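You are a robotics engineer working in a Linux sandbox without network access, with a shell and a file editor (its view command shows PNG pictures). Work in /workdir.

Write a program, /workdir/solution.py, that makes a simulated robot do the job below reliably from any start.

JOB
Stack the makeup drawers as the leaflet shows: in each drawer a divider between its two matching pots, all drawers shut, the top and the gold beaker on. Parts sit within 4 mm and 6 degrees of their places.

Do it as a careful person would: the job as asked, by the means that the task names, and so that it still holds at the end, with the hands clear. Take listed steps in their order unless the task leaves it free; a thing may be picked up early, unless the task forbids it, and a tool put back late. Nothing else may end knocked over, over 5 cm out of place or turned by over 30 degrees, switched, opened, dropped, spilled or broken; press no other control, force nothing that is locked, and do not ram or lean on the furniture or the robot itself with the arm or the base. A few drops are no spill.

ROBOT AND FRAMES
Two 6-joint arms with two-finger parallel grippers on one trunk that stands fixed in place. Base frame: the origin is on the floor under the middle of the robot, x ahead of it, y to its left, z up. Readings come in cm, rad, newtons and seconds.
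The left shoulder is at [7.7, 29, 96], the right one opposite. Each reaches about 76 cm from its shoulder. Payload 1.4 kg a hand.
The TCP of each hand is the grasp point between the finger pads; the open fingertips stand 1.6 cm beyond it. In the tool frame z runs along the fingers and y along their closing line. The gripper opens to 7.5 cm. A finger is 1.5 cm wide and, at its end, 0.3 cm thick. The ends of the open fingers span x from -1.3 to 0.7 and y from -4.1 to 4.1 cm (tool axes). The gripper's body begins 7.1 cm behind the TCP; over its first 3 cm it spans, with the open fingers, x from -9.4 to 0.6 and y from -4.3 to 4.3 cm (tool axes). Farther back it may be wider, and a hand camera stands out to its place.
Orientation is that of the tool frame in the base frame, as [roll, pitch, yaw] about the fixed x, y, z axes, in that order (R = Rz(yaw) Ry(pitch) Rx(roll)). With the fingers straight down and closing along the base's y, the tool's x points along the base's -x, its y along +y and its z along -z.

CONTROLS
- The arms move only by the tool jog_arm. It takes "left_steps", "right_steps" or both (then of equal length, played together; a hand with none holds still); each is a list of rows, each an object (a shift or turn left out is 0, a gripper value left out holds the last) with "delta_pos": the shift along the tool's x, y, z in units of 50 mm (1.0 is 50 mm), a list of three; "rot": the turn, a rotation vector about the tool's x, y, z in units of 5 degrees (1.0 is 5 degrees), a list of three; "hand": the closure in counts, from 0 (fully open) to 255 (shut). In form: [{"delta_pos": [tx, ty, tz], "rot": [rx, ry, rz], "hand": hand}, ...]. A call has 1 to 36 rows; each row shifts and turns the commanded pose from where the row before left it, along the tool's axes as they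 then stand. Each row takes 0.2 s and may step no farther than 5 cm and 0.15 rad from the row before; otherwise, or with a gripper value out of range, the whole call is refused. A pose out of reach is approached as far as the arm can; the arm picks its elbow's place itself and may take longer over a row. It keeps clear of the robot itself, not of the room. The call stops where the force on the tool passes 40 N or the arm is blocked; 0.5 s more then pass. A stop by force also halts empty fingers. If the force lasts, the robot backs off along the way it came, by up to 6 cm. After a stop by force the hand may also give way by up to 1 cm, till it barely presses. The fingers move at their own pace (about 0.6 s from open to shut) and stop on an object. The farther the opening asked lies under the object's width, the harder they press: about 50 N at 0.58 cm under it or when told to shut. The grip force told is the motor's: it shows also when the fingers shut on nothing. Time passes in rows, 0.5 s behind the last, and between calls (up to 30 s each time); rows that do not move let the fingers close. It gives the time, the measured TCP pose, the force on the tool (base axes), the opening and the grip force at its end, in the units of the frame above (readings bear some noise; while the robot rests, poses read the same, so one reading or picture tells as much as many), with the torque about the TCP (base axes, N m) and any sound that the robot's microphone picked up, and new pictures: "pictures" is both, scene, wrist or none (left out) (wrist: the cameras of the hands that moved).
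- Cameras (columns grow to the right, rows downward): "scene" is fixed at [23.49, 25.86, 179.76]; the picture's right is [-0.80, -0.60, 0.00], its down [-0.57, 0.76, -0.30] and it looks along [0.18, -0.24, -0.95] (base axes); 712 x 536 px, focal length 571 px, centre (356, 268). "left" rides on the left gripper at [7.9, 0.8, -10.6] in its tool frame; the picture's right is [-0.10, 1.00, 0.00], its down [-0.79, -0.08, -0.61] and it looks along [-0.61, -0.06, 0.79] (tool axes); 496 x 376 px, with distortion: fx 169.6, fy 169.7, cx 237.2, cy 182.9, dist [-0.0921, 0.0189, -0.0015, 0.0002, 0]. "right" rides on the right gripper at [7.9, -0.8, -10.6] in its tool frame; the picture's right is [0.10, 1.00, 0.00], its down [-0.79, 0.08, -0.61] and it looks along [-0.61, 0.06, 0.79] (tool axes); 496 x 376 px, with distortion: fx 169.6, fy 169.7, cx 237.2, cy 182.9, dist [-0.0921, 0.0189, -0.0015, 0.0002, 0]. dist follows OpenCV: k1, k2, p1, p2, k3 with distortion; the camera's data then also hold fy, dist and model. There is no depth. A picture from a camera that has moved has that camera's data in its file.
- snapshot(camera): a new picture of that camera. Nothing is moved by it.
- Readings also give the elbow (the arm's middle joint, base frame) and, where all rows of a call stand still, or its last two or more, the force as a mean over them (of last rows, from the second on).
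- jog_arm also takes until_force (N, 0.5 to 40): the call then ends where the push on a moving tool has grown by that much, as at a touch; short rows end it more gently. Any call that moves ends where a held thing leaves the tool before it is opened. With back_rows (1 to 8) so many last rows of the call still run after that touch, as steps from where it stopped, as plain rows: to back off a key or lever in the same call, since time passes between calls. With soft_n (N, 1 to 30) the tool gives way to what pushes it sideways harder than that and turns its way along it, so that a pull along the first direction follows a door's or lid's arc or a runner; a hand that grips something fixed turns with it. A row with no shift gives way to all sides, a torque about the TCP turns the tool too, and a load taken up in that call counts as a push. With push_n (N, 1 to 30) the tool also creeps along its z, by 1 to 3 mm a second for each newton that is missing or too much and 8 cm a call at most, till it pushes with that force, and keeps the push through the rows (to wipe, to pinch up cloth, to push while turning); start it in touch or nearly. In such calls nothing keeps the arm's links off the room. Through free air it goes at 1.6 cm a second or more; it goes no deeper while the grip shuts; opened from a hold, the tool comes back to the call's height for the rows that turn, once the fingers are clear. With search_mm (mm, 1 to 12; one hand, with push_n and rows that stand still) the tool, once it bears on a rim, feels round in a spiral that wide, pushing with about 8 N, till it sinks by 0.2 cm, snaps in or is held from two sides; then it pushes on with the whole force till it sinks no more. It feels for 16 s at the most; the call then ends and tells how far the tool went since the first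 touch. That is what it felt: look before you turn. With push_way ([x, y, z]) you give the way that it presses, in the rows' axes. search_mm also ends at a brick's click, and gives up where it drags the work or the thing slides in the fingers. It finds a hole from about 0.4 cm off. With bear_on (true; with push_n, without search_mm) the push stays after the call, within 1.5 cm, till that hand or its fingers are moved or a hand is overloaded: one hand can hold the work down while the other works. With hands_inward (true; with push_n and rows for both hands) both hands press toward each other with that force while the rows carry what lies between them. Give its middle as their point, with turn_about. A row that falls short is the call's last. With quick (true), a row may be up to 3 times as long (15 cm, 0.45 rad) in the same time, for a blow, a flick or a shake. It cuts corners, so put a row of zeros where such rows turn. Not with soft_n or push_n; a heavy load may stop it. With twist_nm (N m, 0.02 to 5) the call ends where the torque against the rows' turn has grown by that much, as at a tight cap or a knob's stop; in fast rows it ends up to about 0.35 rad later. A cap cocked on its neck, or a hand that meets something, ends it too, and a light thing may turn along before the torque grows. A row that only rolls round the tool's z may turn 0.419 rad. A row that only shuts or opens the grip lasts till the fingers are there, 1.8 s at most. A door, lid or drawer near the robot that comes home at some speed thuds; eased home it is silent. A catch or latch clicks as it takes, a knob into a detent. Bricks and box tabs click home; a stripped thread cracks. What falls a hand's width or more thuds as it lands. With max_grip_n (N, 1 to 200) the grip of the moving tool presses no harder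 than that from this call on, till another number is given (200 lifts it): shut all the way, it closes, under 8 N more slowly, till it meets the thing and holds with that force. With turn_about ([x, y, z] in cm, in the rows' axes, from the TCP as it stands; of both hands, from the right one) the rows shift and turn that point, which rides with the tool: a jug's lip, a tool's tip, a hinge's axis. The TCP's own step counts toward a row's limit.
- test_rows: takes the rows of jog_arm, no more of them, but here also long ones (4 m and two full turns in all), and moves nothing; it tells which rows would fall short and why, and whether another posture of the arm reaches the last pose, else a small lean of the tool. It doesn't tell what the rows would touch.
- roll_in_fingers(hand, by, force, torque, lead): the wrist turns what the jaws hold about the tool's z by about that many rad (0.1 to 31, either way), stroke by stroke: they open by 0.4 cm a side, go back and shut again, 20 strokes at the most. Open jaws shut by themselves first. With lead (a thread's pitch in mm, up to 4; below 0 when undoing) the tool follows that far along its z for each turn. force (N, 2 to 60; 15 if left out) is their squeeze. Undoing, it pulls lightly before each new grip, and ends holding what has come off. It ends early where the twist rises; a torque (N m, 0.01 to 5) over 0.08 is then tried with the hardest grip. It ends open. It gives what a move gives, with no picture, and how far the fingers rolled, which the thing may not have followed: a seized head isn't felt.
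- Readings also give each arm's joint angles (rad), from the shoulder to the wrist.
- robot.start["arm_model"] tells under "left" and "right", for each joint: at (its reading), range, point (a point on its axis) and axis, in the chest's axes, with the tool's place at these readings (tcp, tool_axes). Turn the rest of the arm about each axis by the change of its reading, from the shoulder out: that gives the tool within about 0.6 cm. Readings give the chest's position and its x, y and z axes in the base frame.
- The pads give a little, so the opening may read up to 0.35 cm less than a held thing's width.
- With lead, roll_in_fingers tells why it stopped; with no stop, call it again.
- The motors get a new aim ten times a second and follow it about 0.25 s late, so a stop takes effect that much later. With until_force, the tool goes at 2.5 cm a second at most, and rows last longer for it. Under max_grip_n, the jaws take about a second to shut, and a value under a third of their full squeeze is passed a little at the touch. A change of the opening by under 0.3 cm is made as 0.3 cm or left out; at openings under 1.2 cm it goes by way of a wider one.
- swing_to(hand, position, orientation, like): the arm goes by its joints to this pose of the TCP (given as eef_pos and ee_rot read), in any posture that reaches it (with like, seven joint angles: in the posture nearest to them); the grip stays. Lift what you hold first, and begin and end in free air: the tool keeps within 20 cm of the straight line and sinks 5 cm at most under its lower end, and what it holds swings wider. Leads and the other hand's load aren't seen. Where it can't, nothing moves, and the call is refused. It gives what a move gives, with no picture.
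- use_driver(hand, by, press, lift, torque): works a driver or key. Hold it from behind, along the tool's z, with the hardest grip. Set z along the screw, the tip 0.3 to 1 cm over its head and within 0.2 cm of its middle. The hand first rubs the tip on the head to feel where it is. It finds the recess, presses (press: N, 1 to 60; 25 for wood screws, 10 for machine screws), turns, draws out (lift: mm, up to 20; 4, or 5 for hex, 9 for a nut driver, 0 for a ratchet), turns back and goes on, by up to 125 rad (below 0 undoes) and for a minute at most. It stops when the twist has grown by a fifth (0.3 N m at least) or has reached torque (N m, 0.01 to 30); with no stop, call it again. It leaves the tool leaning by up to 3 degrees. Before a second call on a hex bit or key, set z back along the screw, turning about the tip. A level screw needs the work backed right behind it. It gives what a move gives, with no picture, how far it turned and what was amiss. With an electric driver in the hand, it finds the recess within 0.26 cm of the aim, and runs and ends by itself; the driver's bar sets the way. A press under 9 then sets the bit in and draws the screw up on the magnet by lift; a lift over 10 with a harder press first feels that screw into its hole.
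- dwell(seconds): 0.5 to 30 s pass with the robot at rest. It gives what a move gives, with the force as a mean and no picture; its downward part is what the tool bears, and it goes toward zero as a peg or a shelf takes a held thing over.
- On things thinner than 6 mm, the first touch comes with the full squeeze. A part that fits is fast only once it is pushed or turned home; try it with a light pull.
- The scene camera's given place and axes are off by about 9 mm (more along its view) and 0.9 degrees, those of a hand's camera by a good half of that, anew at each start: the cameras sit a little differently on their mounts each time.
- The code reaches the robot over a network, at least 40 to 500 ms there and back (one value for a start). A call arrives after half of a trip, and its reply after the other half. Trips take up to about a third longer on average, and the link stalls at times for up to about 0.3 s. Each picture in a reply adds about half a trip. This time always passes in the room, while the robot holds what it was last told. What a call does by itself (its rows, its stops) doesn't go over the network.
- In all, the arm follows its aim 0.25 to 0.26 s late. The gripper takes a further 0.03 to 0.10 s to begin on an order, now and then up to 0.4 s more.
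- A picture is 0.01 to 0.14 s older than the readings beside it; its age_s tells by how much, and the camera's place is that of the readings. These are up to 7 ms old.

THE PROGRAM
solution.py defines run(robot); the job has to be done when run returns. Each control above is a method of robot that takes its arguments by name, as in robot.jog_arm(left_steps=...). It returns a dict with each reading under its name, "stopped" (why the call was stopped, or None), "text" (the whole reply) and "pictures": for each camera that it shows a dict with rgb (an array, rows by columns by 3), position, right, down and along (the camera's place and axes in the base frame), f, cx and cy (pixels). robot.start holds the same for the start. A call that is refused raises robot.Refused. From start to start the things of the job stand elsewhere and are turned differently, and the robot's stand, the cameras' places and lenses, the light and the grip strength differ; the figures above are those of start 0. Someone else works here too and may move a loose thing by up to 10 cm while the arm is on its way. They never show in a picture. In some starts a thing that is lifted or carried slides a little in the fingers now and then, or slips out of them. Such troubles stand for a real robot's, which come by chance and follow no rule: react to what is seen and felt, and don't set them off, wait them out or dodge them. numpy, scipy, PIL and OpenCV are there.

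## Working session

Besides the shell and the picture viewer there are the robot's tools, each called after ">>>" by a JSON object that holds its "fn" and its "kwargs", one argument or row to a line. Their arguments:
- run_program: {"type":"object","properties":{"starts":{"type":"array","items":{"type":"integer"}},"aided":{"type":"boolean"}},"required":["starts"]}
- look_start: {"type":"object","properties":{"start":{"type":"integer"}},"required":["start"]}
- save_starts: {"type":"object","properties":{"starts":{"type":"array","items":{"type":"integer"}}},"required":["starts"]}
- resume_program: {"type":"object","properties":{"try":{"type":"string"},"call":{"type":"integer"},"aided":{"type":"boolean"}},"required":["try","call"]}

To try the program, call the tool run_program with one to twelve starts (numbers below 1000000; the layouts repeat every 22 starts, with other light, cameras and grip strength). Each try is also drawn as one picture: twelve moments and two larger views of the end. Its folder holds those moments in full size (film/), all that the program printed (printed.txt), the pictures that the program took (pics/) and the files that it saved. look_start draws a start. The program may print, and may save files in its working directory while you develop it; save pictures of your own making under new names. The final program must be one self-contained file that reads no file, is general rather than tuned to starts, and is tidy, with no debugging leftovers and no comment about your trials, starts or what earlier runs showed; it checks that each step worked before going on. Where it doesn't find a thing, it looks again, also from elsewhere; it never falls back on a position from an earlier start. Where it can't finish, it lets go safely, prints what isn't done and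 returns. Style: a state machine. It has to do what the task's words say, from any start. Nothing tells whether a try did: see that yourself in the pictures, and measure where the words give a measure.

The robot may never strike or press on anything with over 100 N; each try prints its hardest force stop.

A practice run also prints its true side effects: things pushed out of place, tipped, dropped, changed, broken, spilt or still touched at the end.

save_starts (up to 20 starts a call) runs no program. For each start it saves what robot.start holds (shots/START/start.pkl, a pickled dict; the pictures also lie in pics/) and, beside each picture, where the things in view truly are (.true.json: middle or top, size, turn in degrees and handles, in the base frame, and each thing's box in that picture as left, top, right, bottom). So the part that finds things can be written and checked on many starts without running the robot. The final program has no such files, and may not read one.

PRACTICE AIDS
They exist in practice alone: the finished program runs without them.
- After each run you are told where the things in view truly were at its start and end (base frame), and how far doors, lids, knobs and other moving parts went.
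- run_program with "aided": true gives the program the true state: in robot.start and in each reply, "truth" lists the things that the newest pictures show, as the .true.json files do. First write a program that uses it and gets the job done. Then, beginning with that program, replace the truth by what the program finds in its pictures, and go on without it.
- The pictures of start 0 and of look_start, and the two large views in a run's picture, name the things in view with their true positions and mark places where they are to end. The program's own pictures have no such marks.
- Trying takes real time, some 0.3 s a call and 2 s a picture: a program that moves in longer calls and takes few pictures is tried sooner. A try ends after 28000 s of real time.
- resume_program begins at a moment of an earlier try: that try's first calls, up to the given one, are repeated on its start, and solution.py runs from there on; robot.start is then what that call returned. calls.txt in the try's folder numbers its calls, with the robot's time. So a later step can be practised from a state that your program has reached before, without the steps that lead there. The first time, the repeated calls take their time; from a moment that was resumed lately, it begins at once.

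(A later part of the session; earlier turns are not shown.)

View /workdir/tmp/a.png

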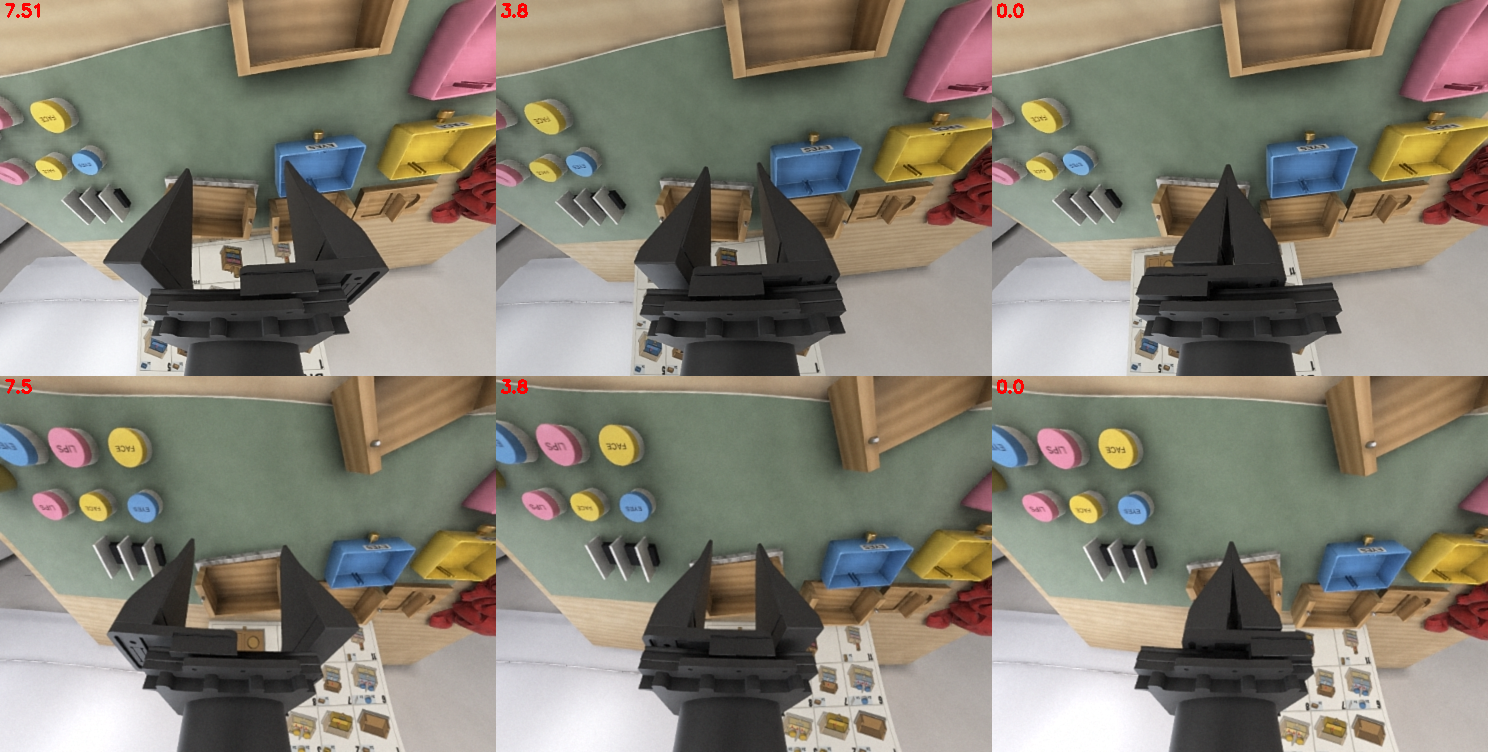

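```bash
cd /workdir; mkdir -p src; cat > src/a_basics.py <<'E'
"""Builds the drawer tower of the leaflet with a two-armed robot.

Parts are found in the scene picture and followed in the hand cameras by their edges. One Kalman
filter holds the parts' poses together with the errors of both arms and all cameras. A state
machine fetches each part, guides it home by sight, and checks the result before it goes on.
Lengths are in cm and angles in rad. A pose is a 4 x 4 matrix, a twist is (shift, turn).
"""
import itertools

import cv2
import numpy as np
from scipy.spatial.transform import Rotation

DEG = np.pi / 180
X, Y, Z = np.eye(3)
MAT_TOP = 74.8
TABLE_TOP = 74.0


# ---------------------------------------------------------------------------------- geometry

def turn(vector):
    """Rotation matrices of one or many rotation vectors."""
    vector = np.array(vector, float)
    return Rotation.from_rotvec(vector.reshape(-1, 3)).as_matrix().reshape(vector.shape + (3,))


def spin(axis, angle):
    return turn(np.multiply.outer(angle, axis))


def pose(rotation=np.eye(3), place=(0, 0, 0)):
    """One pose, or an array of poses where rotation or place is an array."""
    place = np.asarray(place, float)
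    result = np.zeros(np.broadcast_shapes(rotation.shape[:-2], place.shape[:-1]) + (4, 4))
    result[..., :3, :3], result[..., :3, 3], result[..., 3, 3] = rotation, place, 1
    return result


def shift(x=0.0, y=0.0, z=0.0):
    return pose(place=(x, y, z))


def inverse(T):
    back = np.swapaxes(T[..., :3, :3], -1, -2)
    return pose(back, -(back @ T[..., :3, 3:])[..., 0])


def carry(T, points):
    """The points (n x 3) as moved by one pose or by each of many."""
    return points @ np.swapaxes(T[..., :3, :3], -1, -2) + T[..., None, :3, 3]


def from_twist(twist):
    return pose(turn(twist[..., 3:]), twist[..., :3])


def to_twist(T):
    return np.r_[T[:3, 3], Rotation.from_matrix(T[:3, :3]).as_rotvec()]


def adjoint(T):
    """Maps a twist in the frame T to the frame that T is given in."""
    result = np.kron(np.eye(2), T[:3, :3])
    result[:3, 3:] = np.cross(T[:3, 3], T[:3, :3].T).T
    return result


def yaw_of(T):
    return np.arctan2(T[1, 0], T[0, 0])


def tilt_of(T):
    return np.arccos(np.clip(T[2, 2], -1, 1))


def length(vectors):
    return np.linalg.norm(vectors, axis=-1)


def nearest_rotation(matrix):
    u, _, v = np.linalg.svd(matrix)
    return u @ v


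def spread(shifts, turns):
    """Standard deviations of a twist from those of its shifts and of its turns in degrees."""
    return np.r_[np.ones(3) * shifts, np.ones(3) * turns * DEG]


def line(start, end, step, turn_step=0.1):
    """Evenly spaced poses on the straight way from one pose to another, without the first."""
    twist = to_twist(inverse(start) @ end)
    count = int(max(length(twist[:3]) / step, length(twist[3:]) / turn_step)) + 1
    return list(start @ from_twist(np.outer(np.arange(1, count + 1) / count, twist)))


class Filter:
    """Mean and covariance of all that is estimated."""

    def __init__(self, size=320):
        self.mean = np.zeros(size)
        self.cov = np.zeros((size, size))
        self.used = 0

    def add(self, sd):
        slot = slice(self.used, self.used + len(sd))
        self.used = slot.stop
        self.reset(slot, sd)
        return slot

    def reset(self, slot, sd):
        self.fade(slot, 0, sd)

    def fade(self, slot, keep, sd):
        """Keeps a share of the values in the slot and adds fresh uncertainty."""
        self.mean[slot] *= keep
        self.cov[slot] *= keep
        self.cov[:, slot] *= keep
        self.cov[slot, slot] += np.diag(np.square(sd))

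    def jacobian(self, slot, block):
        result = np.zeros((len(block), len(self.mean)))
        result[:, slot] = block
        return result

    def spread_of(self, jacobian):
        return jacobian @ self.cov @ jacobian.T

    def absorb(self, jacobian, before, change, after):
        """A quantity with the covariance `before` was found to differ by `change`, now with `after`."""
        gain = np.linalg.solve(before, jacobian @ self.cov).T
        self.mean += gain @ change
        self.cov -= gain @ (before - after) @ gain.T
        self.cov = (self.cov + self.cov.T) / 2

E
cat > src/c_arm.py <<'E'

# ---------------------------------------------------------------------------------- arms

FINGERS_DOWN = np.diag([-1.0, 1.0, -1.0])
FULL_OPENING = 7.5


class Blocked(Exception):
    """A move through free air was stopped."""


class Linkage:
    """Kinematics of one arm. Angles count from the posture with upright upper arm and fingers down."""

    AXES = np.array([Z, Y, Y, Y, X, Z])

    def __init__(self, start, side):
        model, joints = start['arm_model'][side], [0, 1, 3, 4, 5, 6]
        upright = np.array([0, 0, 1, 1, 1, 0]) * np.pi / 2
        chest = pose(np.array(start['chest axes']).T, start['chest position'])
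        moved, points, signs = chest, [], []
        for joint, reading, own_axis in zip(joints, upright, self.AXES):
            point, axis = np.array(model['point'][joint]), np.array(model['axis'][joint])
            points.append(carry(moved, point[None])[0])
            signs.append(np.sign(moved[:3, :3] @ axis @ own_axis))
            rotation = spin(axis / length(axis), reading - model['at'][joint])
            moved = moved @ pose(rotation, point - rotation @ point)
        points[4] = points[5] = np.r_[points[5][:2], points[4][2]]
        self.foot = points[0]
        self.links = np.diff(points + [carry(moved, np.array([model['tcp']]))[0]], axis=0)
        self.limits = np.sort((np.array(model['range'])[joints] - upright[:, None]) * np.c_[signs])

    def forward(self, angles):
        """The tool's pose, and the twist that each joint gives it per rad."""
        T, twists = pose(place=self.foot), []
        for axis, rotation, link in zip(self.AXES, turn(self.AXES * np.c_[angles]), self.links):
            along = T[:3, :3] @ axis
            twists.append(np.r_[np.cross(T[:3, 3], along), along])
            T = T @ pose(rotation, rotation @ link)
        return T @ pose(FINGERS_DOWN), np.array(twists).T

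    def solve(self, T):
        """Joint angles for tool poses, and the slack that is left to the nearest limit of reach."""
        neck, upper, fore, hand, _, tool = self.links
        rotation = T[..., :3, :3] @ FINGERS_DOWN
        wrist = T[..., :3, 3] - rotation @ tool - self.foot
        heading = np.arctan2(wrist[..., 1], wrist[..., 0])
        cos, sin = np.cos(heading)[..., None], np.sin(heading)[..., None]
        ahead = cos * rotation[..., 0, :] + sin * rotation[..., 1, :]
        aside = cos * rotation[..., 1, :] - sin * rotation[..., 0, :]
        pitch = np.arctan2(ahead[..., 2], rotation[..., 2, 2])
        out = length(wrist[..., :2]) - neck[0] - hand[2] * np.sin(pitch)
        up = wrist[..., 2] - neck[2] - hand[2] * np.cos(pitch)
        a, b, span = length(upper), length(fore), np.hypot(out, up)
        bend = np.arccos(np.clip((span ** 2 - a * a - b * b) / (2 * a * b), -1, 1))
        shoulder = np.arctan2(out, up) - np.arctan2(b * np.sin(bend), a + b * np.cos(bend))
        elbow = bend - np.arctan2(fore[0], fore[2])
        angles = np.stack([heading, shoulder, elbow, pitch - shoulder - elbow,
                           -np.arcsin(np.clip(aside[..., 2], -1, 1)),
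                           np.arctan2(aside[..., 0], aside[..., 1])], -1)
        slack = np.minimum(angles - self.limits[:, 0], self.limits[:, 1] - angles).min(-1)
        return angles, np.minimum(slack, (a + b - span) / 12)


class Arm:
    """One arm: sends it rows, and tells where its tool and camera truly are."""

    USUAL_ANGLES = np.array([0, 0.55, -0.2, -0.55, 0, 0])
    PLAY = 0.125 * DEG

    def __init__(self, robot, side, estimate):
        self.robot, self.side, self.estimate = robot, side, estimate
        self.linkage = Linkage(robot.start, side)
        # Joint errors are an offset, a gain and a ripple, plus a drift that changes with each move.
        self.joint_slot = estimate.add(np.r_[2, 2, 2, 2.5, 2.5, 2.5, [1.2] * 6, [0.3] * 12] * DEG)
        self.drift_slot = estimate.add(np.full(6, 0.1 * DEG))
        self.foot_slot = estimate.add(spread(0.8, 0.5))
        self.mount_slot = estimate.add(spread(1.0, 0.4))
        self.reading = self.aim = self.pose_in(robot.start)
        self.angles = self.linkage.solve(self.reading)[0]
        self.opening = robot.start[side + '_width']
        self.mount = inverse(self.reading) @ View(robot.start['pictures'][side]).told
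        self.lag = 0.0
        self.sag = np.zeros(3)
        self.held = None

    def pose_in(self, reply):
        rotation = Rotation.from_euler('xyz', reply[self.side + '_ee_rot']).as_matrix()
        return pose(rotation, reply[self.side + '_eef_pos'])

    def locate(self, angles=None):
        """The true tool pose at joint readings, and its Jacobian in the filter."""
        angles, mean = self.angles if angles is None else angles, self.estimate.mean
        terms = np.hstack([np.diag(term) for term in (
            np.ones(6), angles - self.USUAL_ANGLES, np.sin(2 * angles), np.cos(2 * angles))])
        error = terms @ mean[self.joint_slot] + mean[self.drift_slot]
        error[0] += self.lag
        T, twists = self.linkage.forward(angles + error)
        foot = pose(place=self.linkage.foot)
        jacobian = self.estimate.jacobian(self.joint_slot, twists @ terms)
        jacobian[:, self.drift_slot], jacobian[:, self.foot_slot] = twists, adjoint(foot)
        return foot @ from_twist(mean[self.foot_slot]) @ inverse(foot) @ T, jacobian

    @property
    def tool(self):
        return self.locate()[0]

    def camera(self):
        T, jacobian = self.locate()
        T = T @ self.mount @ from_twist(self.estimate.mean[self.mount_slot])
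        jacobian[:, self.mount_slot] = adjoint(T)
        return T, jacobian

    def reading_for(self, goal):
        """What the arm reads when its tool is truly at the goal."""
        T = goal
        for _ in range(3):
            angles = self.linkage.solve(T)[0]
            T = self.linkage.forward(angles)[0] @ inverse(self.locate(angles)[0]) @ goal
        return T

    def take_in(self, reply):
        self.reading = self.pose_in(reply)
        self.opening = reply[self.side + '_width']
        angles = self.linkage.solve(self.reading)[0]
        keep = np.exp(-np.abs(angles - self.angles).sum() / 0.6)
        jitter = np.array([0.06, 0.04, 0.04, 0.05, 0.05, 0.08])
        self.estimate.fade(self.drift_slot, 0.8 * keep, np.hypot(jitter, 0.1 * (1 - keep)) * DEG)
        self.lag = np.clip(self.lag - (angles[0] - self.angles[0]), -self.PLAY, self.PLAY)
        self.angles = angles

    def play(self, aims, opening=None, look=False, **options):
        """Runs through commanded poses, one row each. Returns the last reply."""
        rows = []
        for aim in list(aims) + [aims[-1]] * look:
            twist = to_twist(inverse(self.aim) @ aim)
            rows.append({'delta_pos': (twist[:3] / 5).tolist(), 'rot': (twist[3:] / DEG / 5).tolist()})
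            self.aim = aim
        if opening is not None:
            rows[0]['hand'] = int(round(255 * (1 - opening / FULL_OPENING)))
        while rows:
            now, rows = rows[:36], rows[36:]
            if look and not rows:
                options['pictures'] = 'wrist'
            reply = self.robot.jog_arm(**{self.side + '_steps': now}, **options)
            self.take_in(reply)
            if reply['stopped']:
                self.aim = pose(place=-self.sag) @ self.reading
                break
        return reply

E
cat > dev/t2.py <<'E'
import pickle
exec(open('../src/a_basics.py').read())
class View:
    def __init__(s,p): s.told=pose(nearest_rotation(np.array([p['right'],p['down'],p['along']]).T),p['position'])
exec(open('../src/c_arm.py').read())
np.set_printoptions(precision=3,suppress=True,linewidth=200)
L=pickle.load(open('../runs/005_start14/log.pkl','rb'))
class R: start=L[0][1]
for h in('left','right'):
    a=Arm(R,h,Filter());print(a.linkage.links.tolist().__repr__()[:0],a.linkage.links.round(2).tolist(),a.linkage.limits.round(2).tolist())
    for t,r,c in L[::9]:
        if h+'_joint angles' not in r: continue
        T=a.pose_in(r);q,s=a.linkage.solve(T);print(q,np.array(r[h+'_joint angles'])[[0,1,3,4,5,6]]-np.array([0,0,1,1,1,0])*np.pi/2,s.round(2),np.abs(a.linkage.forward(q)[0]-T).max().round(4))
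print(pickle.load(open('../tmp/cal2.pkl','rb'))[0])
E
cd dev; python t2.py
```

```text
 [[2.0, -0.01, 4.09], [0.01, 0.01, 26.41], [24.5, -0.01, 5.99], [-0.0, 0.0, -7.39], [0.0, 0.0, 0.0], [-4.4, -0.0, -16.63]] [[-3.02, 2.58], [-1.54, 2.06], [-1.54, 1.48], [-3.11, -0.03], [-1.54, 1.54], [-2.06, 2.06]]
[-0.586  0.351 -0.151 -0.204  0.004  0.583] [ 0.586  0.351 -0.152 -0.203  0.005  0.583] 0.17 0.0049
[-0.028  0.692 -0.505 -0.181  0.004  1.494] [ 0.028  0.693 -0.506 -0.182  0.003  1.494] 0.15 0.0047
[-0.491  0.44  -0.159 -0.55   0.025 -1.251] [ 0.49   0.438 -0.159 -0.55   0.024 -1.253] 0.52 0.005
[-0.673  0.855 -0.652 -0.466  0.024 -1.81 ] [ 0.674  0.857 -0.656 -0.464  0.022 -1.81 ] 0.25 0.0048
[-0.582  0.99  -0.758 -0.756  0.047 -1.549] [ 0.581  0.99  -0.756 -0.758  0.047 -1.55 ] 0.18 0.0059
[-0.662  1.098 -1.234 -0.39   0.04  -1.123] [ 0.661  1.1   -1.236 -0.388  0.04  -1.124] 0.01 0.0062
[ 0.477  0.194 -0.002 -0.191  0.013 -0.475] [-0.476  0.194 -0.002 -0.19   0.012 -0.475] 0.16 0.004
[ 0.478  0.193 -0.    -0.191  0.011 -0.476] [-0.478  0.194 -0.002 -0.19   0.012 -0.475] 0.16 0.004
[ 0.478  0.193  0.001 -0.191  0.011 -0.475] [-0.478  0.194  0.    -0.19   0.01  -0.475] 0.16 0.0041
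[ 0.478  0.193  0.001 -0.191  0.011 -0.475] [-0.478  0.192  0.    -0.19   0.01  -0.475] 0.16 0.0041
[ 0.479  0.19   0.003 -0.193  0.01  -0.475] [-0.478  0.192  0.    -0.19   0.01  -0.476] 0.16 0.0041
[ 0.48   0.191  0.002 -0.192  0.008 -0.476] [-0.478  0.192  0.002 -0.192  0.009 -0.476] 0.16 0.0041
 [[2.0, -0.0, 4.09], [0.01, 0.0, 26.4], [24.5, -0.0, 6.01], [-0.0, 0.0, -7.4], [0.0, 0.0, 0.0], [-4.4, -0.0, -16.63]] [[-2.58, 3.02], [-1.54, 2.06], [-1.54, 1.48], [-3.11, -0.03], [-1.54, 1.54], [-2.06, 2.06]]
[-0.624  0.08   0.184 -0.275 -0.008  0.625] [-0.623  0.08   0.183 -0.274  0.007 -0.623] 0.24 0.0028
[-0.485  0.184  0.017 -0.21  -0.001  0.487] [-0.485  0.183  0.019 -0.211  0.002 -0.485] 0.18 0.003
[-0.485  0.186  0.015 -0.209 -0.001  0.486] [-0.483  0.185  0.017 -0.21   0.002 -0.485] 0.17 0.003
[-0.484  0.186  0.014 -0.209 -0.001  0.486] [-0.483  0.185  0.016 -0.21   0.002 -0.485] 0.17 0.003
[-0.485  0.186  0.015 -0.209 -0.001  0.485] [-0.485  0.185  0.016 -0.21   0.002 -0.485] 0.17 0.003
[-0.483  0.187  0.014 -0.208 -0.003  0.484] [-0.483  0.187  0.016 -0.21   0.002 -0.485] 0.17 0.003
[ 0.14   0.915 -0.867 -0.082  0.002 -0.663] [ 0.14   0.913 -0.862 -0.086 -0.002  0.663] 0.05 0.0057
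[ 0.088  0.308  0.075 -0.896 -0.025  0.346] [ 0.087  0.307  0.077 -0.897  0.024 -0.346] 0.86 0.0038
[ 0.864  0.431 -0.151 -0.546 -0.009  0.249] [ 0.864  0.433 -0.154 -0.545  0.007 -0.25 ] 0.51 0.0038
[ 0.805  0.69  -0.413 -0.268  0.002 -0.153] [ 0.806  0.689 -0.412 -0.269 -0.002  0.152] 0.23 0.0044
[-0.178  0.096  0.324 -0.414  0.001 -1.325] [-0.178  0.096  0.324 -0.416 -0.002  1.325] 0.38 0.0036
[ 0.521  1.083 -0.99  -0.096 -0.    -0.525] [ 0.522  1.082 -0.988 -0.096  0.     0.525] 0.06 0.0062
{'drawer': {'d': np.float64(7.766889324815644), 'h': np.float64(3.4640939324573794), 't': np.float64(0.26506558329406615), 'f': np.float64(0.26384506232170435), 'w': np.float64(11.560005849425208)}, 'frame': {'d': np.float64(8.46543250057129), 'h': np.float64(4.502871748644922), 't': np.float64(1.1902152048928307), 'b': np.float64(0.5768471092233848), 'f': np.float64(0.3761173532401914), 'px': np.float64(6.5278774361731156), 'pyy': np.float64(-1.4735162585170034), 'w': np.float64(14.140677282452552)}, 'base': {'d': np.float64(8.475754414647147), 'h': np.float64(4.643077127189438), 't': np.float64(1.1857904642283945), 'b': np.float64(0.5865441935498743), 'f': np.float64(0.5285268968146173), 'p': np.float64(1.0478282980860754), 'pw': np.float64(15.629710775773031), 'pd': np.float64(10.029506108935406), 'py': np.float64(-0.009726012866228637), 'px': np.float64(6.523046127881166), 'pyy': np.float64(-1.4555179153950644), 'w': np.float64(14.15046843378747)}, 'top': {'d': np.float64(8.547900637682648), 'h': np.float64(1.2689194610293182), 'ft': np.float64(0.5455818499278884), 'fl': np.float64(5.906914042003564), 'H': np.float64(3.5809648791608355), 'cx': np.float64(-3.311003235558463), 'cy': np.float64(-0.012320980286883493), 'cr': np.float64(2.2781086369716292), 'x0': np.float64(1.0817714208156906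), 'x1': np.float64(5.528944969197246), 'y1': np.float64(3.2107585808164845)}, 'pot': {'h': np.float64(2.6606586998527133), 'r': np.float64(1.929757228606287)}, 'divider': {}}
```

```bash
cd /workdir; cat > dev/d1.py <<'E'
import pickle
class View:
    def __init__(s,p): s.told=pose(nearest_rotation(np.array([p['right'],p['down'],p['along']]).T),p['position'])
def tl(p,yaw=0,tilt=0): return pose(spin(Z,yaw*DEG)@spin(Y,-tilt*DEG)@FINGERS_DOWN,p)
def jgo(a,T,**k):
    q0=a.linkage.solve(a.aim)[0];q1,s=a.linkage.solve(T)
    if s<0: print('far',T[:3,3]);return None
    n=int(np.abs(q1-q0).max()/.05)+2
    return a.play([a.linkage.forward(q0+(q1-q0)*(i+1)/n)[0] for i in range(n)],**k)
def run(robot):
    f=Filter();A={h:Arm(robot,h,f) for h in('left','right')};log=[('start',robot.start)]
    for h,s in(('left',1),('right',-1)): log.append((h,jgo(A[h],tl([28,46*s,98],30*s,10),look=True)))
    log.append(('scene',robot.snapshot(camera='scene')))
    for h,s,P in(('left',1,[([48,30,94],0,10),([46,12,91],-50,15),([38,22,88],-90,0),([56,22,88],0,25),([28,46,98],30,10)]),('right',-1,[([46,-28,94],0,10),([52,-20,87],0,20),([44,-4,90],60,10),([42,-34,88],-20,10)])):
        for p in P:
            r=jgo(A[h],tl(*p),look=True)
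            if r: log.append((h,r))
    pickle.dump(log,open('log.pkl','wb'))
E
cat src/a_basics.py src/c_arm.py dev/d1.py > solution.py; python -c "import solution"
```

```text
(no output)
```

>>> {"fn": "run_program", "kwargs": {
  "starts": [110,111,112,113,114,115,116,117,118,119,120],
  "aided": true
}}

```text
start 110: the program ran to its end; ended at 49 s after 12 calls; force stops 0; side effects: none; picture: runs/008_start110/film.png
truly, at the start (base frame, cm): drawer tower base middle [54.3, 0.4, 78.1], turned 161.0 degrees; makeup drawer middle [50.3, 34.3, 76.6], turned -91.0 degrees; drawer divider middle [53.8, -18.3, 76.7], turned -91.0 degrees; face balm pot middle [37.8, -17.0, 76.1], turned -91.0 degrees; face balm pot middle [45.8, -22.5, 76.1], turned -1.0 degrees; stacking frame middle [63.4, 16.6, 77.5], turned -91.0 degrees; makeup drawer middle [50.9, 16.8, 76.6], turned -91.0 degrees; drawer divider middle [53.7, -22.3, 76.7], turned -91.0 degrees; eye shadow pot middle [37.6, -31.0, 76.1], turned -91.0 degrees; eye shadow pot middle [44.8, -17.1, 76.1], turned -91.0 degrees; stacking frame middle [30.4, 17.6, 77.2], turned -66.0 degrees; makeup drawer middle [38.5, 34.5, 76.6], turned -91.0 degrees; drawer divider middle [53.7, -26.3, 76.7], turned -91.0 degrees; lip balm pot middle [37.7, -24.0, 76.1], turned -91.0 degrees; lip balm pot middle [44.6, -31.1, 76.1], turned -91.0 degrees; tower top middle [63.6, 34.1, 76.7], turned -91.0 degrees
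truly, at the end (base frame, cm): drawer tower base middle [54.3, 0.4, 78.1], turned 161.0 degrees; makeup drawer middle [50.3, 34.3, 76.6], turned -91.0 degrees; drawer divider middle [53.8, -18.3, 76.7], turned -91.0 degrees; face balm pot middle [37.8, -17.0, 76.1], turned -91.0 degrees; face balm pot middle [45.8, -22.5, 76.1], turned -1.0 degrees; stacking frame middle [63.4, 16.6, 77.5], turned -91.0 degrees; makeup drawer middle [50.9, 16.8, 76.6], turned -91.0 degrees; drawer divider middle [53.7, -22.3, 76.7], turned -91.0 degrees; eye shadow pot middle [37.6, -31.0, 76.1], turned -91.0 degrees; eye shadow pot middle [44.8, -17.1, 76.1], turned -91.0 degrees; stacking frame middle [30.4, 17.6, 77.2], turned -66.0 degrees; makeup drawer middle [38.5, 34.5, 76.6], turned -91.0 degrees; drawer divider middle [53.7, -26.3, 76.7], turned -91.0 degrees; lip balm pot middle [37.7, -24.0, 76.1], turned -91.0 degrees; lip balm pot middle [44.6, -31.1, 76.1], turned -91.0 degrees; tower top middle [63.6, 34.1, 76.7], turned -91.0 degrees

start 111: the program ran to its end; ended at 47 s after 12 calls; force stops 0; side effects: none; picture: runs/008_start111/film.png
truly, at the start (base frame, cm): drawer tower base middle [59.4, -3.7, 78.1], turned -76.0 degrees; makeup drawer middle [50.0, 33.2, 76.6], turned -89.0 degrees; drawer divider middle [55.5, -19.2, 76.7], turned -89.0 degrees; face balm pot middle [39.5, -18.6, 76.1], turned -89.0 degrees; face balm pot middle [46.7, -25.4, 76.1], turned -89.0 degrees; stacking frame middle [63.7, 16.0, 77.5], turned -89.0 degrees; makeup drawer middle [52.8, 16.2, 76.6], turned -81.0 degrees; drawer divider middle [55.6, -23.2, 76.7], turned -89.0 degrees; eye shadow pot middle [39.8, -32.6, 76.1], turned -89.0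 degrees; eye shadow pot middle [46.5, -18.4, 76.1], turned -89.0 degrees; stacking frame middle [32.8, 11.3, 77.4], turned 121.0 degrees; makeup drawer middle [38.2, 32.9, 76.6], turned -89.0 degrees; drawer divider middle [55.7, -27.2, 76.7], turned -89.0 degrees; lip balm pot middle [39.7, -25.6, 76.1], turned -89.0 degrees; lip balm pot middle [46.8, -32.4, 76.1], turned -89.0 degrees; tower top middle [63.3, 33.5, 76.7], turned -89.0 degrees
truly, at the end (base frame, cm): drawer tower base middle [59.4, -3.7, 78.1], turned -76.0 degrees; makeup drawer middle [50.0, 33.2, 76.6], turned -89.0 degrees; drawer divider middle [55.5, -19.2, 76.7], turned -89.0 degrees; face balm pot middle [39.5, -18.6, 76.1], turned -89.0 degrees; face balm pot middle [46.7, -25.4, 76.1], turned -89.0 degrees; stacking frame middle [63.7, 16.0, 77.5], turned -89.0 degrees; makeup drawer middle [52.8, 16.2, 76.6], turned -81.0 degrees; drawer divider middle [55.6, -23.2, 76.7], turned -89.0 degrees; eye shadow pot middle [39.8, -32.6, 76.1], turned -89.0 degrees; eye shadow pot middle [46.5, -18.4, 76.1], turned -89.0 degrees; stacking frame middle [32.8, 11.3, 77.4], turned 121.0 degrees; makeup drawer middle [38.2, 32.9, 76.6], turned -89.0 degrees; drawer divider middle [55.7, -27.2, 76.7], turned -89.0 degrees; lip balm pot middle [39.7, -25.6, 76.1], turned -89.0 degrees; lip balm pot middle [46.8, -32.4, 76.1], turned -89.0 degrees; tower top middle [63.3, 33.5, 76.7], turned -89.0 degrees

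start 112: the program ran to its end; ended at 49 s after 12 calls; force stops 0; side effects: none; picture: runs/008_start112/film.png
truly, at the start (base frame, cm): drawer tower base middle [56.8, -2.4, 78.1], turned 56.0 degrees; makeup drawer middle [50.7, 35.5, 76.6], turned -90.0 degrees; drawer divider middle [55.0, -17.0, 76.7], turned -90.0 degrees; face balm pot middle [39.0, -16.0, 76.1], turned -90.0 degrees; face balm pot middle [46.0, -23.0, 76.1], turned -90.0 degrees; stacking frame middle [64.0, 18.0, 77.5], turned -90.0 degrees; makeup drawer middle [51.5, 18.0, 76.6], turned -90.0 degrees; drawer divider middle [55.0, -21.0, 76.7], turned -90.0 degrees; eye shadow pot middle [39.0, -30.0, 76.1], turned -90.0 degrees; eye shadow pot middle [46.0, -16.0, 76.1], turned -90.0 degrees; stacking frame middle [30.3, 13.6, 77.2], turned -115.0 degrees; makeup drawer middle [38.9, 35.5, 76.6], turned -90.0 degrees; drawer divider middle [55.0, -25.0, 76.7], turned -90.0 degrees; lip balm pot middle [39.0, -23.0, 76.1], turned -90.0 degrees; lip balm pot middle [46.0, -30.0, 76.1], turned -90.0 degrees; tower top middle [64.0, 35.5, 76.7], turned -90.0 degrees
truly, at the end (base frame, cm): drawer tower base middle [56.8, -2.4, 78.1], turned 56.0 degrees; makeup drawer middle [50.7, 35.5, 76.6], turned -90.0 degrees; drawer divider middle [55.0, -17.0, 76.7], turned -90.0 degrees; face balm pot middle [39.0, -16.0, 76.1], turned -90.0 degrees; face balm pot middle [46.0, -23.0, 76.1], turned -90.0 degrees; stacking frame middle [64.0, 18.0, 77.5], turned -90.0 degrees; makeup drawer middle [51.5, 18.0, 76.6], turned -90.0 degrees; drawer divider middle [55.0, -21.0, 76.7], turned -90.0 degrees; eye shadow pot middle [39.0, -30.0, 76.1], turned -90.0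 degrees; eye shadow pot middle [46.0, -16.0, 76.1], turned -90.0 degrees; stacking frame middle [30.3, 13.6, 77.2], turned -115.0 degrees; makeup drawer middle [38.9, 35.5, 76.6], turned -90.0 degrees; drawer divider middle [55.0, -25.0, 76.7], turned -90.0 degrees; lip balm pot middle [39.0, -23.0, 76.1], turned -90.0 degrees; lip balm pot middle [46.0, -30.0, 76.1], turned -90.0 degrees; tower top middle [64.0, 35.5, 76.7], turned -90.0 degrees

start 113: the program ran to its end; ended at 46 s after 12 calls; force stops 0; side effects: none; picture: runs/008_start113/film.png
truly, at the start (base frame, cm): drawer tower base middle [60.6, 17.8, 78.1], turned 160.0 degrees; makeup drawer middle [50.6, 54.3, 76.6], turned -89.0 degrees; drawer divider middle [55.4, 1.8, 76.7], turned -89.0 degrees; face balm pot middle [39.4, 2.7, 76.1], turned -89.0 degrees; face balm pot middle [46.5, -4.3, 76.1], turned -89.0 degrees; stacking frame middle [39.3, 33.9, 77.5], turned -102.0 degrees; makeup drawer middle [51.6, 36.8, 76.6], turned -89.0 degrees; drawer divider middle [55.4, -2.2, 76.7], turned -89.0 degrees; eye shadow pot middle [39.5, -11.3, 76.1], turned -89.0 degrees; eye shadow pot middle [45.7, 3.7, 76.1], turned -42.0 degrees; stacking frame middle [32.0, 16.9, 77.3], turned -61.0 degrees; makeup drawer middle [38.8, 54.2, 76.6], turned -89.0 degrees; drawer divider middle [55.5, -6.2, 76.7], turned -89.0 degrees; lip balm pot middle [39.5, -4.3, 76.1], turned -89.0 degrees; lip balm pot middle [46.5, -11.3, 76.1], turned -89.0 degrees; tower top middle [63.8, 50.5, 76.7], turned -91.0 degrees
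truly, at the end (base frame, cm): drawer tower base middle [60.6, 17.8, 78.1], turned 160.0 degrees; makeup drawer middle [50.6, 54.3, 76.6], turned -89.0 degrees; drawer divider middle [55.4, 1.8, 76.7], turned -89.0 degrees; face balm pot middle [39.4, 2.7, 76.1], turned -89.0 degrees; face balm pot middle [46.5, -4.3, 76.1], turned -89.0 degrees; stacking frame middle [39.3, 33.9, 77.5], turned -102.0 degrees; makeup drawer middle [51.6, 36.8, 76.6], turned -89.0 degrees; drawer divider middle [55.4, -2.2, 76.7], turned -89.0 degrees; eye shadow pot middle [39.5, -11.3, 76.1], turned -89.0 degrees; eye shadow pot middle [45.7, 3.7, 76.1], turned -42.0 degrees; stacking frame middle [32.0, 16.9, 77.3], turned -61.0 degrees; makeup drawer middle [38.8, 54.2, 76.6], turned -89.0 degrees; drawer divider middle [55.5, -6.2, 76.7], turned -89.0 degrees; lip balm pot middle [39.5, -4.3, 76.1], turned -89.0 degrees; lip balm pot middle [46.5, -11.3, 76.1], turned -89.0 degrees; tower top middle [63.8, 50.5, 76.7], turned -91.0 degrees

start 114: the program ran to its end; ended at 45 s after 12 calls; force stops 0; side effects: none; picture: runs/008_start114/film.png
truly, at the start (base frame, cm): drawer tower base middle [51.8, 1.7, 78.1], turned 165.0 degrees; makeup drawer middle [47.7, 30.9, 76.6], turned -79.0 degrees; drawer divider middle [51.3, -17.8, 76.7], turned -90.0 degrees; face balm pot middle [35.3, -16.7, 76.1], turned -90.0 degrees; face balm pot middle [42.3, -23.8, 76.1], turned -90.0 degrees; stacking frame middle [60.5, 17.1, 77.5], turned -90.0 degrees; makeup drawer middle [48.0, 17.2, 76.6], turned -90.0 degrees; drawer divider middle [51.3, -21.8, 76.7], turned -90.0 degrees; eye shadow pot middle [35.2, -30.7, 76.1], turned -90.0 degrees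; eye shadow pot middle [42.3, -16.8, 76.1], turned -90.0 degrees; stacking frame middle [33.4, 16.4, 77.5], turned 81.0 degrees; makeup drawer middle [35.5, 34.8, 76.6], turned -90.0 degrees; drawer divider middle [51.3, -25.8, 76.7], turned -90.0 degrees; lip balm pot middle [35.3, -23.7, 76.1], turned -90.0 degrees; lip balm pot middle [42.2, -30.8, 76.1], turned -90.0 degrees; tower top middle [60.6, 34.6, 76.7], turned -90.0 degrees
truly, at the end (base frame, cm): drawer tower base middle [51.8, 1.7, 78.1], turned 165.0 degrees; makeup drawer middle [47.7, 30.9, 76.6], turned -79.0 degrees; drawer divider middle [51.3, -17.8, 76.7], turned -90.0 degrees; face balm pot middle [35.3, -16.7, 76.1], turned -90.0 degrees; face balm pot middle [42.3, -23.8, 76.1], turned -90.0 degrees; stacking frame middle [60.5, 17.1, 77.5], turned -90.0 degrees; makeup drawer middle [48.0, 17.2, 76.6], turned -90.0 degrees; drawer divider middle [51.3, -21.8, 76.7], turned -90.0 degrees; eye shadow pot middle [35.2, -30.7, 76.1], turned -90.0 degrees; eye shadow pot middle [42.3, -16.8, 76.1], turned -90.0 degrees; stacking frame middle [33.4, 16.4, 77.5], turned 81.0 degrees; makeup drawer middle [35.5, 34.8, 76.6], turned -90.0 degrees; drawer divider middle [51.3, -25.8, 76.7], turned -90.0 degrees; lip balm pot middle [35.3, -23.7, 76.1], turned -90.0 degrees; lip balm pot middle [42.2, -30.8, 76.1], turned -90.0 degrees; tower top middle [60.6, 34.6, 76.7], turned -90.0 degrees

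start 115: the program ran to its end; ended at 46 s after 12 calls; force stops 0; side effects: none; picture: runs/008_start115/film.png
truly, at the start (base frame, cm): drawer tower base middle [61.1, -0.5, 78.1], turned 133.0 degrees; makeup drawer middle [50.7, 35.5, 76.6], turned -90.0 degrees; drawer divider middle [55.0, -17.0, 76.7], turned -90.0 degrees; face balm pot middle [39.0, -16.0, 76.1], turned -90.0 degrees; face balm pot middle [46.0, -23.0, 76.1], turned -90.0 degrees; stacking frame middle [64.0, 18.0, 77.5], turned -90.0 degrees; makeup drawer middle [51.5, 18.0, 76.6], turned -90.0 degrees; drawer divider middle [55.0, -21.0, 76.7], turned -90.0 degrees; eye shadow pot middle [39.0, -30.0, 76.1], turned -90.0 degrees; eye shadow pot middle [46.0, -16.0, 76.1], turned -90.0 degrees; stacking frame middle [32.1, 14.6, 77.3], turned -122.0 degrees; makeup drawer middle [38.9, 35.5, 76.6], turned -90.0 degrees; drawer divider middle [55.0, -25.0, 76.7], turned -90.0 degrees; lip balm pot middle [39.0, -23.0, 76.1], turned -90.0 degrees; lip balm pot middle [46.0, -30.0, 76.1], turned -90.0 degrees; tower top middle [64.0, 35.5, 76.7], turned -90.0 degrees
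truly, at the end (base frame, cm): drawer tower base middle [61.1, -0.5, 78.1], turned 133.0 degrees; makeup drawer middle [50.7, 35.5, 76.6], turned -90.0 degrees; drawer divider middle [55.0, -17.0, 76.7], turned -90.0 degrees; face balm pot middle [39.0, -16.0, 76.1], turned -90.0 degrees; face balm pot middle [46.0, -23.0, 76.1], turned -90.0 degrees; stacking frame middle [64.0, 18.0, 77.5], turned -90.0 degrees; makeup drawer middle [51.5, 18.0, 76.6], turned -90.0 degrees; drawer divider middle [55.0, -21.0, 76.7], turned -90.0 degrees; eye shadow pot middle [39.0, -30.0, 76.1], turned -90.0 degrees; eye shadow pot middle [46.0, -16.0, 76.1], turned -90.0 degrees; stacking frame middle [32.1, 14.6, 77.3], turned -122.0 degrees; makeup drawer middle [38.9, 35.5, 76.6], turned -90.0 degrees; drawer divider middle [55.0, -25.0, 76.7], turned -90.0 degrees; lip balm pot middle [39.0, -23.0, 76.1], turned -90.0 degrees; lip balm pot middle [46.0, -30.0, 76.1], turned -90.0 degrees; tower top middle [64.0, 35.5, 76.7], turned -90.0 degrees

start 116: the program ran to its end; ended at 51 s after 12 calls; force stops 0; side effects: none; picture: runs/008_start116/film.png
truly, at the start (base frame, cm): drawer tower base middle [61.0, -3.2, 78.1], turned 51.0 degrees; makeup drawer middle [50.5, 34.7, 76.6], turned -89.0 degrees; drawer divider middle [56.2, -17.7, 76.7], turned -89.0 degrees; face balm pot middle [39.7, -15.4, 76.1], turned 85.0 degrees; face balm pot middle [47.3, -23.9, 76.1], turned -89.0 degrees; stacking frame middle [64.2, 17.5, 77.5], turned -89.0 degrees; makeup drawer middle [51.7, 17.2, 76.6], turned -89.0 degrees; drawer divider middle [56.3, -21.7, 76.7], turned -89.0 degrees; eye shadow pot middle [40.5, -31.1, 76.1], turned -89.0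 degrees; eye shadow pot middle [47.1, -16.9, 76.1], turned -89.0 degrees; stacking frame middle [33.4, 16.1, 77.4], turned 177.0 degrees; makeup drawer middle [38.7, 34.4, 76.6], turned -89.0 degrees; drawer divider middle [56.4, -25.7, 76.7], turned -89.0 degrees; lip balm pot middle [40.3, -24.1, 76.1], turned -89.0 degrees; lip balm pot middle [47.5, -30.9, 76.1], turned -89.0 degrees; tower top middle [63.8, 35.0, 76.7], turned -89.0 degrees
truly, at the end (base frame, cm): drawer tower base middle [61.0, -3.2, 78.1], turned 51.0 degrees; makeup drawer middle [50.5, 34.7, 76.6], turned -89.0 degrees; drawer divider middle [56.2, -17.7, 76.7], turned -89.0 degrees; face balm pot middle [39.7, -15.4, 76.1], turned 85.0 degrees; face balm pot middle [47.3, -23.9, 76.1], turned -89.0 degrees; stacking frame middle [64.2, 17.5, 77.5], turned -89.0 degrees; makeup drawer middle [51.7, 17.2, 76.6], turned -89.0 degrees; drawer divider middle [56.3, -21.7, 76.7], turned -89.0 degrees; eye shadow pot middle [40.5, -31.1, 76.1], turned -89.0 degrees; eye shadow pot middle [47.1, -16.9, 76.1], turned -89.0 degrees; stacking frame middle [33.4, 16.1, 77.4], turned 177.0 degrees; makeup drawer middle [38.7, 34.4, 76.6], turned -89.0 degrees; drawer divider middle [56.4, -25.7, 76.7], turned -89.0 degrees; lip balm pot middle [40.3, -24.1, 76.1], turned -89.0 degrees; lip balm pot middle [47.5, -30.9, 76.1], turned -89.0 degrees; tower top middle [63.8, 35.0, 76.7], turned -89.0 degrees

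start 117: the program ran to its end; ended at 45 s after 12 calls; force stops 0; side effects: none; picture: runs/008_start117/film.png
truly, at the start (base frame, cm): drawer tower base middle [50.8, -4.6, 78.1], turned 142.0 degrees; makeup drawer middle [41.2, 30.3, 76.6], turned -91.0 degrees; drawer divider middle [44.2, -22.3, 76.7], turned -91.0 degrees; face balm pot middle [28.2, -20.9, 76.1], turned -91.0 degrees; face balm pot middle [35.1, -28.1, 76.1], turned -91.0 degrees; stacking frame middle [54.0, 12.5, 77.5], turned -91.0 degrees; makeup drawer middle [41.5, 12.8, 76.6], turned -91.0 degrees; drawer divider middle [44.1, -26.3, 76.7], turned -91.0 degrees; eye shadow pot middle [27.9, -34.9, 76.1], turned -91.0 degrees; eye shadow pot middle [34.4, -20.1, 76.1], turned 176.0 degrees; stacking frame middle [20.3, 15.0, 77.2], turned -70.0 degrees; makeup drawer middle [29.4, 30.5, 76.6], turned -91.0 degrees; drawer divider middle [44.0, -30.3, 76.7], turned -91.0 degrees; lip balm pot middle [28.1, -27.9, 76.1], turned -91.0 degrees; lip balm pot middle [34.9, -35.1, 76.1], turned -91.0 degrees; tower top middle [54.5, 29.9, 76.7], turned -91.0 degrees
truly, at the end (base frame, cm): drawer tower base middle [50.8, -4.6, 78.1], turned 142.0 degrees; makeup drawer middle [41.2, 30.3, 76.6], turned -91.0 degrees; drawer divider middle [44.2, -22.3, 76.7], turned -91.0 degrees; face balm pot middle [28.2, -20.9, 76.1], turned -91.0 degrees; face balm pot middle [35.1, -28.1, 76.1], turned -91.0 degrees; stacking frame middle [54.0, 12.5, 77.5], turned -91.0 degrees; makeup drawer middle [41.5, 12.8, 76.6], turned -91.0 degrees; drawer divider middle [44.1, -26.3, 76.7], turned -91.0 degrees; eye shadow pot middle [27.9, -34.9, 76.1], turned -91.0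 degrees; eye shadow pot middle [34.4, -20.1, 76.1], turned 176.0 degrees; stacking frame middle [20.3, 15.0, 77.2], turned -70.0 degrees; makeup drawer middle [29.4, 30.5, 76.6], turned -91.0 degrees; drawer divider middle [44.0, -30.3, 76.7], turned -91.0 degrees; lip balm pot middle [28.1, -27.9, 76.1], turned -91.0 degrees; lip balm pot middle [34.9, -35.1, 76.1], turned -91.0 degrees; tower top middle [54.5, 29.9, 76.7], turned -91.0 degrees

start 118: the program ran to its end; ended at 43 s after 12 calls; force stops 0; side effects: none; picture: runs/008_start118/film.png
truly, at the start (base frame, cm): drawer tower base middle [58.4, -4.7, 78.1], turned 113.0 degrees; makeup drawer middle [50.7, 35.5, 76.6], turned -90.0 degrees; drawer divider middle [55.0, -17.0, 76.7], turned -90.0 degrees; face balm pot middle [39.0, -16.0, 76.1], turned -90.0 degrees; face balm pot middle [44.7, -23.8, 76.1], turned 171.0 degrees; stacking frame middle [64.0, 18.0, 77.5], turned -90.0 degrees; makeup drawer middle [51.5, 18.0, 76.6], turned -90.0 degrees; drawer divider middle [55.0, -21.0, 76.7], turned -90.0 degrees; eye shadow pot middle [39.0, -30.0, 76.1], turned -90.0 degrees; eye shadow pot middle [46.0, -16.0, 76.1], turned -90.0 degrees; stacking frame middle [33.3, 14.6, 77.4], turned 167.0 degrees; makeup drawer middle [37.3, 32.3, 76.6], turned -40.0 degrees; drawer divider middle [55.0, -25.0, 76.7], turned -90.0 degrees; lip balm pot middle [39.0, -23.0, 76.1], turned -90.0 degrees; lip balm pot middle [46.0, -30.0, 76.1], turned -90.0 degrees; tower top middle [64.0, 35.5, 76.7], turned -90.0 degrees
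truly, at the end (base frame, cm): drawer tower base middle [58.4, -4.7, 78.1], turned 113.0 degrees; makeup drawer middle [50.7, 35.5, 76.6], turned -90.0 degrees; drawer divider middle [55.0, -17.0, 76.7], turned -90.0 degrees; face balm pot middle [39.0, -16.0, 76.1], turned -90.0 degrees; face balm pot middle [44.7, -23.8, 76.1], turned 171.0 degrees; stacking frame middle [64.0, 18.0, 77.5], turned -90.0 degrees; makeup drawer middle [51.5, 18.0, 76.6], turned -90.0 degrees; drawer divider middle [55.0, -21.0, 76.7], turned -90.0 degrees; eye shadow pot middle [39.0, -30.0, 76.1], turned -90.0 degrees; eye shadow pot middle [46.0, -16.0, 76.1], turned -90.0 degrees; stacking frame middle [33.3, 14.6, 77.4], turned 167.0 degrees; makeup drawer middle [37.3, 32.3, 76.6], turned -40.0 degrees; drawer divider middle [55.0, -25.0, 76.7], turned -90.0 degrees; lip balm pot middle [39.0, -23.0, 76.1], turned -90.0 degrees; lip balm pot middle [46.0, -30.0, 76.1], turned -90.0 degrees; tower top middle [64.0, 35.5, 76.7], turned -90.0 degrees

start 119: the program ran to its end; ended at 47 s after 12 calls; force stops 0; side effects: none; picture: runs/008_start119/film.png
truly, at the start (base frame, cm): drawer tower base middle [59.1, -3.7, 78.1], turned -125.0 degrees; makeup drawer middle [51.7, 35.8, 76.6], turned -90.0 degrees; drawer divider middle [55.7, -16.7, 76.7], turned -90.0 degrees; face balm pot middle [39.7, -15.6, 76.1], turned -90.0 degrees; face balm pot middle [46.7, -22.7, 76.1], turned -90.0 degrees; stacking frame middle [64.9, 18.2, 77.5], turned -90.0 degrees; makeup drawer middle [52.4, 18.3, 76.6], turned -90.0 degrees; drawer divider middle [55.7, -20.7, 76.7], turned -90.0 degrees; eye shadow pot middle [39.6, -29.6, 76.1], turned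 -90.0 degrees; eye shadow pot middle [48.5, -16.9, 76.1], turned 1.0 degrees; stacking frame middle [33.8, 14.0, 77.3], turned -91.0 degrees; makeup drawer middle [39.9, 35.9, 76.6], turned -90.0 degrees; drawer divider middle [55.7, -24.7, 76.7], turned -90.0 degrees; lip balm pot middle [41.3, -21.4, 76.1], turned -169.0 degrees; lip balm pot middle [46.6, -29.7, 76.1], turned -90.0 degrees; tower top middle [65.0, 35.7, 76.7], turned -90.0 degrees
truly, at the end (base frame, cm): drawer tower base middle [59.1, -3.7, 78.1], turned -125.0 degrees; makeup drawer middle [51.7, 35.8, 76.6], turned -90.0 degrees; drawer divider middle [55.7, -16.7, 76.7], turned -90.0 degrees; face balm pot middle [39.7, -15.6, 76.1], turned -90.0 degrees; face balm pot middle [46.7, -22.7, 76.1], turned -90.0 degrees; stacking frame middle [64.9, 18.2, 77.5], turned -90.0 degrees; makeup drawer middle [52.4, 18.3, 76.6], turned -90.0 degrees; drawer divider middle [55.7, -20.7, 76.7], turned -90.0 degrees; eye shadow pot middle [39.6, -29.6, 76.1], turned -90.0 degrees; eye shadow pot middle [48.5, -16.9, 76.1], turned 1.0 degrees; stacking frame middle [33.8, 14.0, 77.3], turned -91.0 degrees; makeup drawer middle [39.9, 35.9, 76.6], turned -90.0 degrees; drawer divider middle [55.7, -24.7, 76.7], turned -90.0 degrees; lip balm pot middle [41.3, -21.4, 76.1], turned -169.0 degrees; lip balm pot middle [46.6, -29.7, 76.1], turned -90.0 degrees; tower top middle [65.0, 35.7, 76.7], turned -90.0 degrees

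start 120: the program ran to its end; ended at 46 s after 12 calls; force stops 0; side effects: none; picture: runs/008_start120/film.png
truly, at the start (base frame, cm): drawer tower base middle [50.9, -14.5, 78.1], turned 87.0 degrees; makeup drawer middle [50.3, 24.6, 76.6], turned -89.0 degrees; drawer divider middle [55.4, -27.8, 76.7], turned -89.0 degrees; face balm pot middle [39.6, -25.2, 76.1], turned -143.0 degrees; face balm pot middle [46.4, -33.9, 76.1], turned -89.0 degrees; stacking frame middle [65.0, 7.6, 77.5], turned 112.0 degrees; makeup drawer middle [51.4, 7.1, 76.6], turned -89.0 degrees; drawer divider middle [55.4, -31.8, 76.7], turned -89.0 degrees; eye shadow pot middle [39.5, -41.0, 76.1], turned -89.0 degrees; eye shadow pot middle [46.3, -26.9, 76.1], turned -89.0 degrees; stacking frame middle [34.3, 9.8, 77.5], turned -16.0 degrees; makeup drawer middle [38.4, 22.5, 76.6], turned -180.0 degrees; drawer divider middle [55.5, -35.8, 76.7], turned -89.0 degrees; lip balm pot middle [39.4, -34.0, 76.1], turned -89.0 degrees; lip balm pot middle [46.5, -40.9, 76.1], turned -89.0 degrees; tower top middle [63.6, 24.8, 76.7], turned -89.0 degrees
truly, at the end (base frame, cm): drawer tower base middle [50.9, -14.5, 78.1], turned 87.0 degrees; makeup drawer middle [50.3, 24.6, 76.6], turned -89.0 degrees; drawer divider middle [55.4, -27.8, 76.7], turned -89.0 degrees; face balm pot middle [39.6, -25.2, 76.1], turned -143.0 degrees; face balm pot middle [46.4, -33.9, 76.1], turned -89.0 degrees; stacking frame middle [65.0, 7.6, 77.5], turned 112.0 degrees; makeup drawer middle [51.4, 7.1, 76.6], turned -89.0 degrees; drawer divider middle [55.4, -31.8, 76.7], turned -89.0 degrees; eye shadow pot middle [39.5, -41.0, 76.1], turned -89.0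 degrees; eye shadow pot middle [46.3, -26.9, 76.1], turned -89.0 degrees; stacking frame middle [34.3, 9.8, 77.5], turned -16.0 degrees; makeup drawer middle [38.4, 22.5, 76.6], turned -180.0 degrees; drawer divider middle [55.5, -35.8, 76.7], turned -89.0 degrees; lip balm pot middle [39.4, -34.0, 76.1], turned -89.0 degrees; lip balm pot middle [46.5, -40.9, 76.1], turned -89.0 degrees; tower top middle [63.6, 24.8, 76.7], turned -89.0 degrees
```

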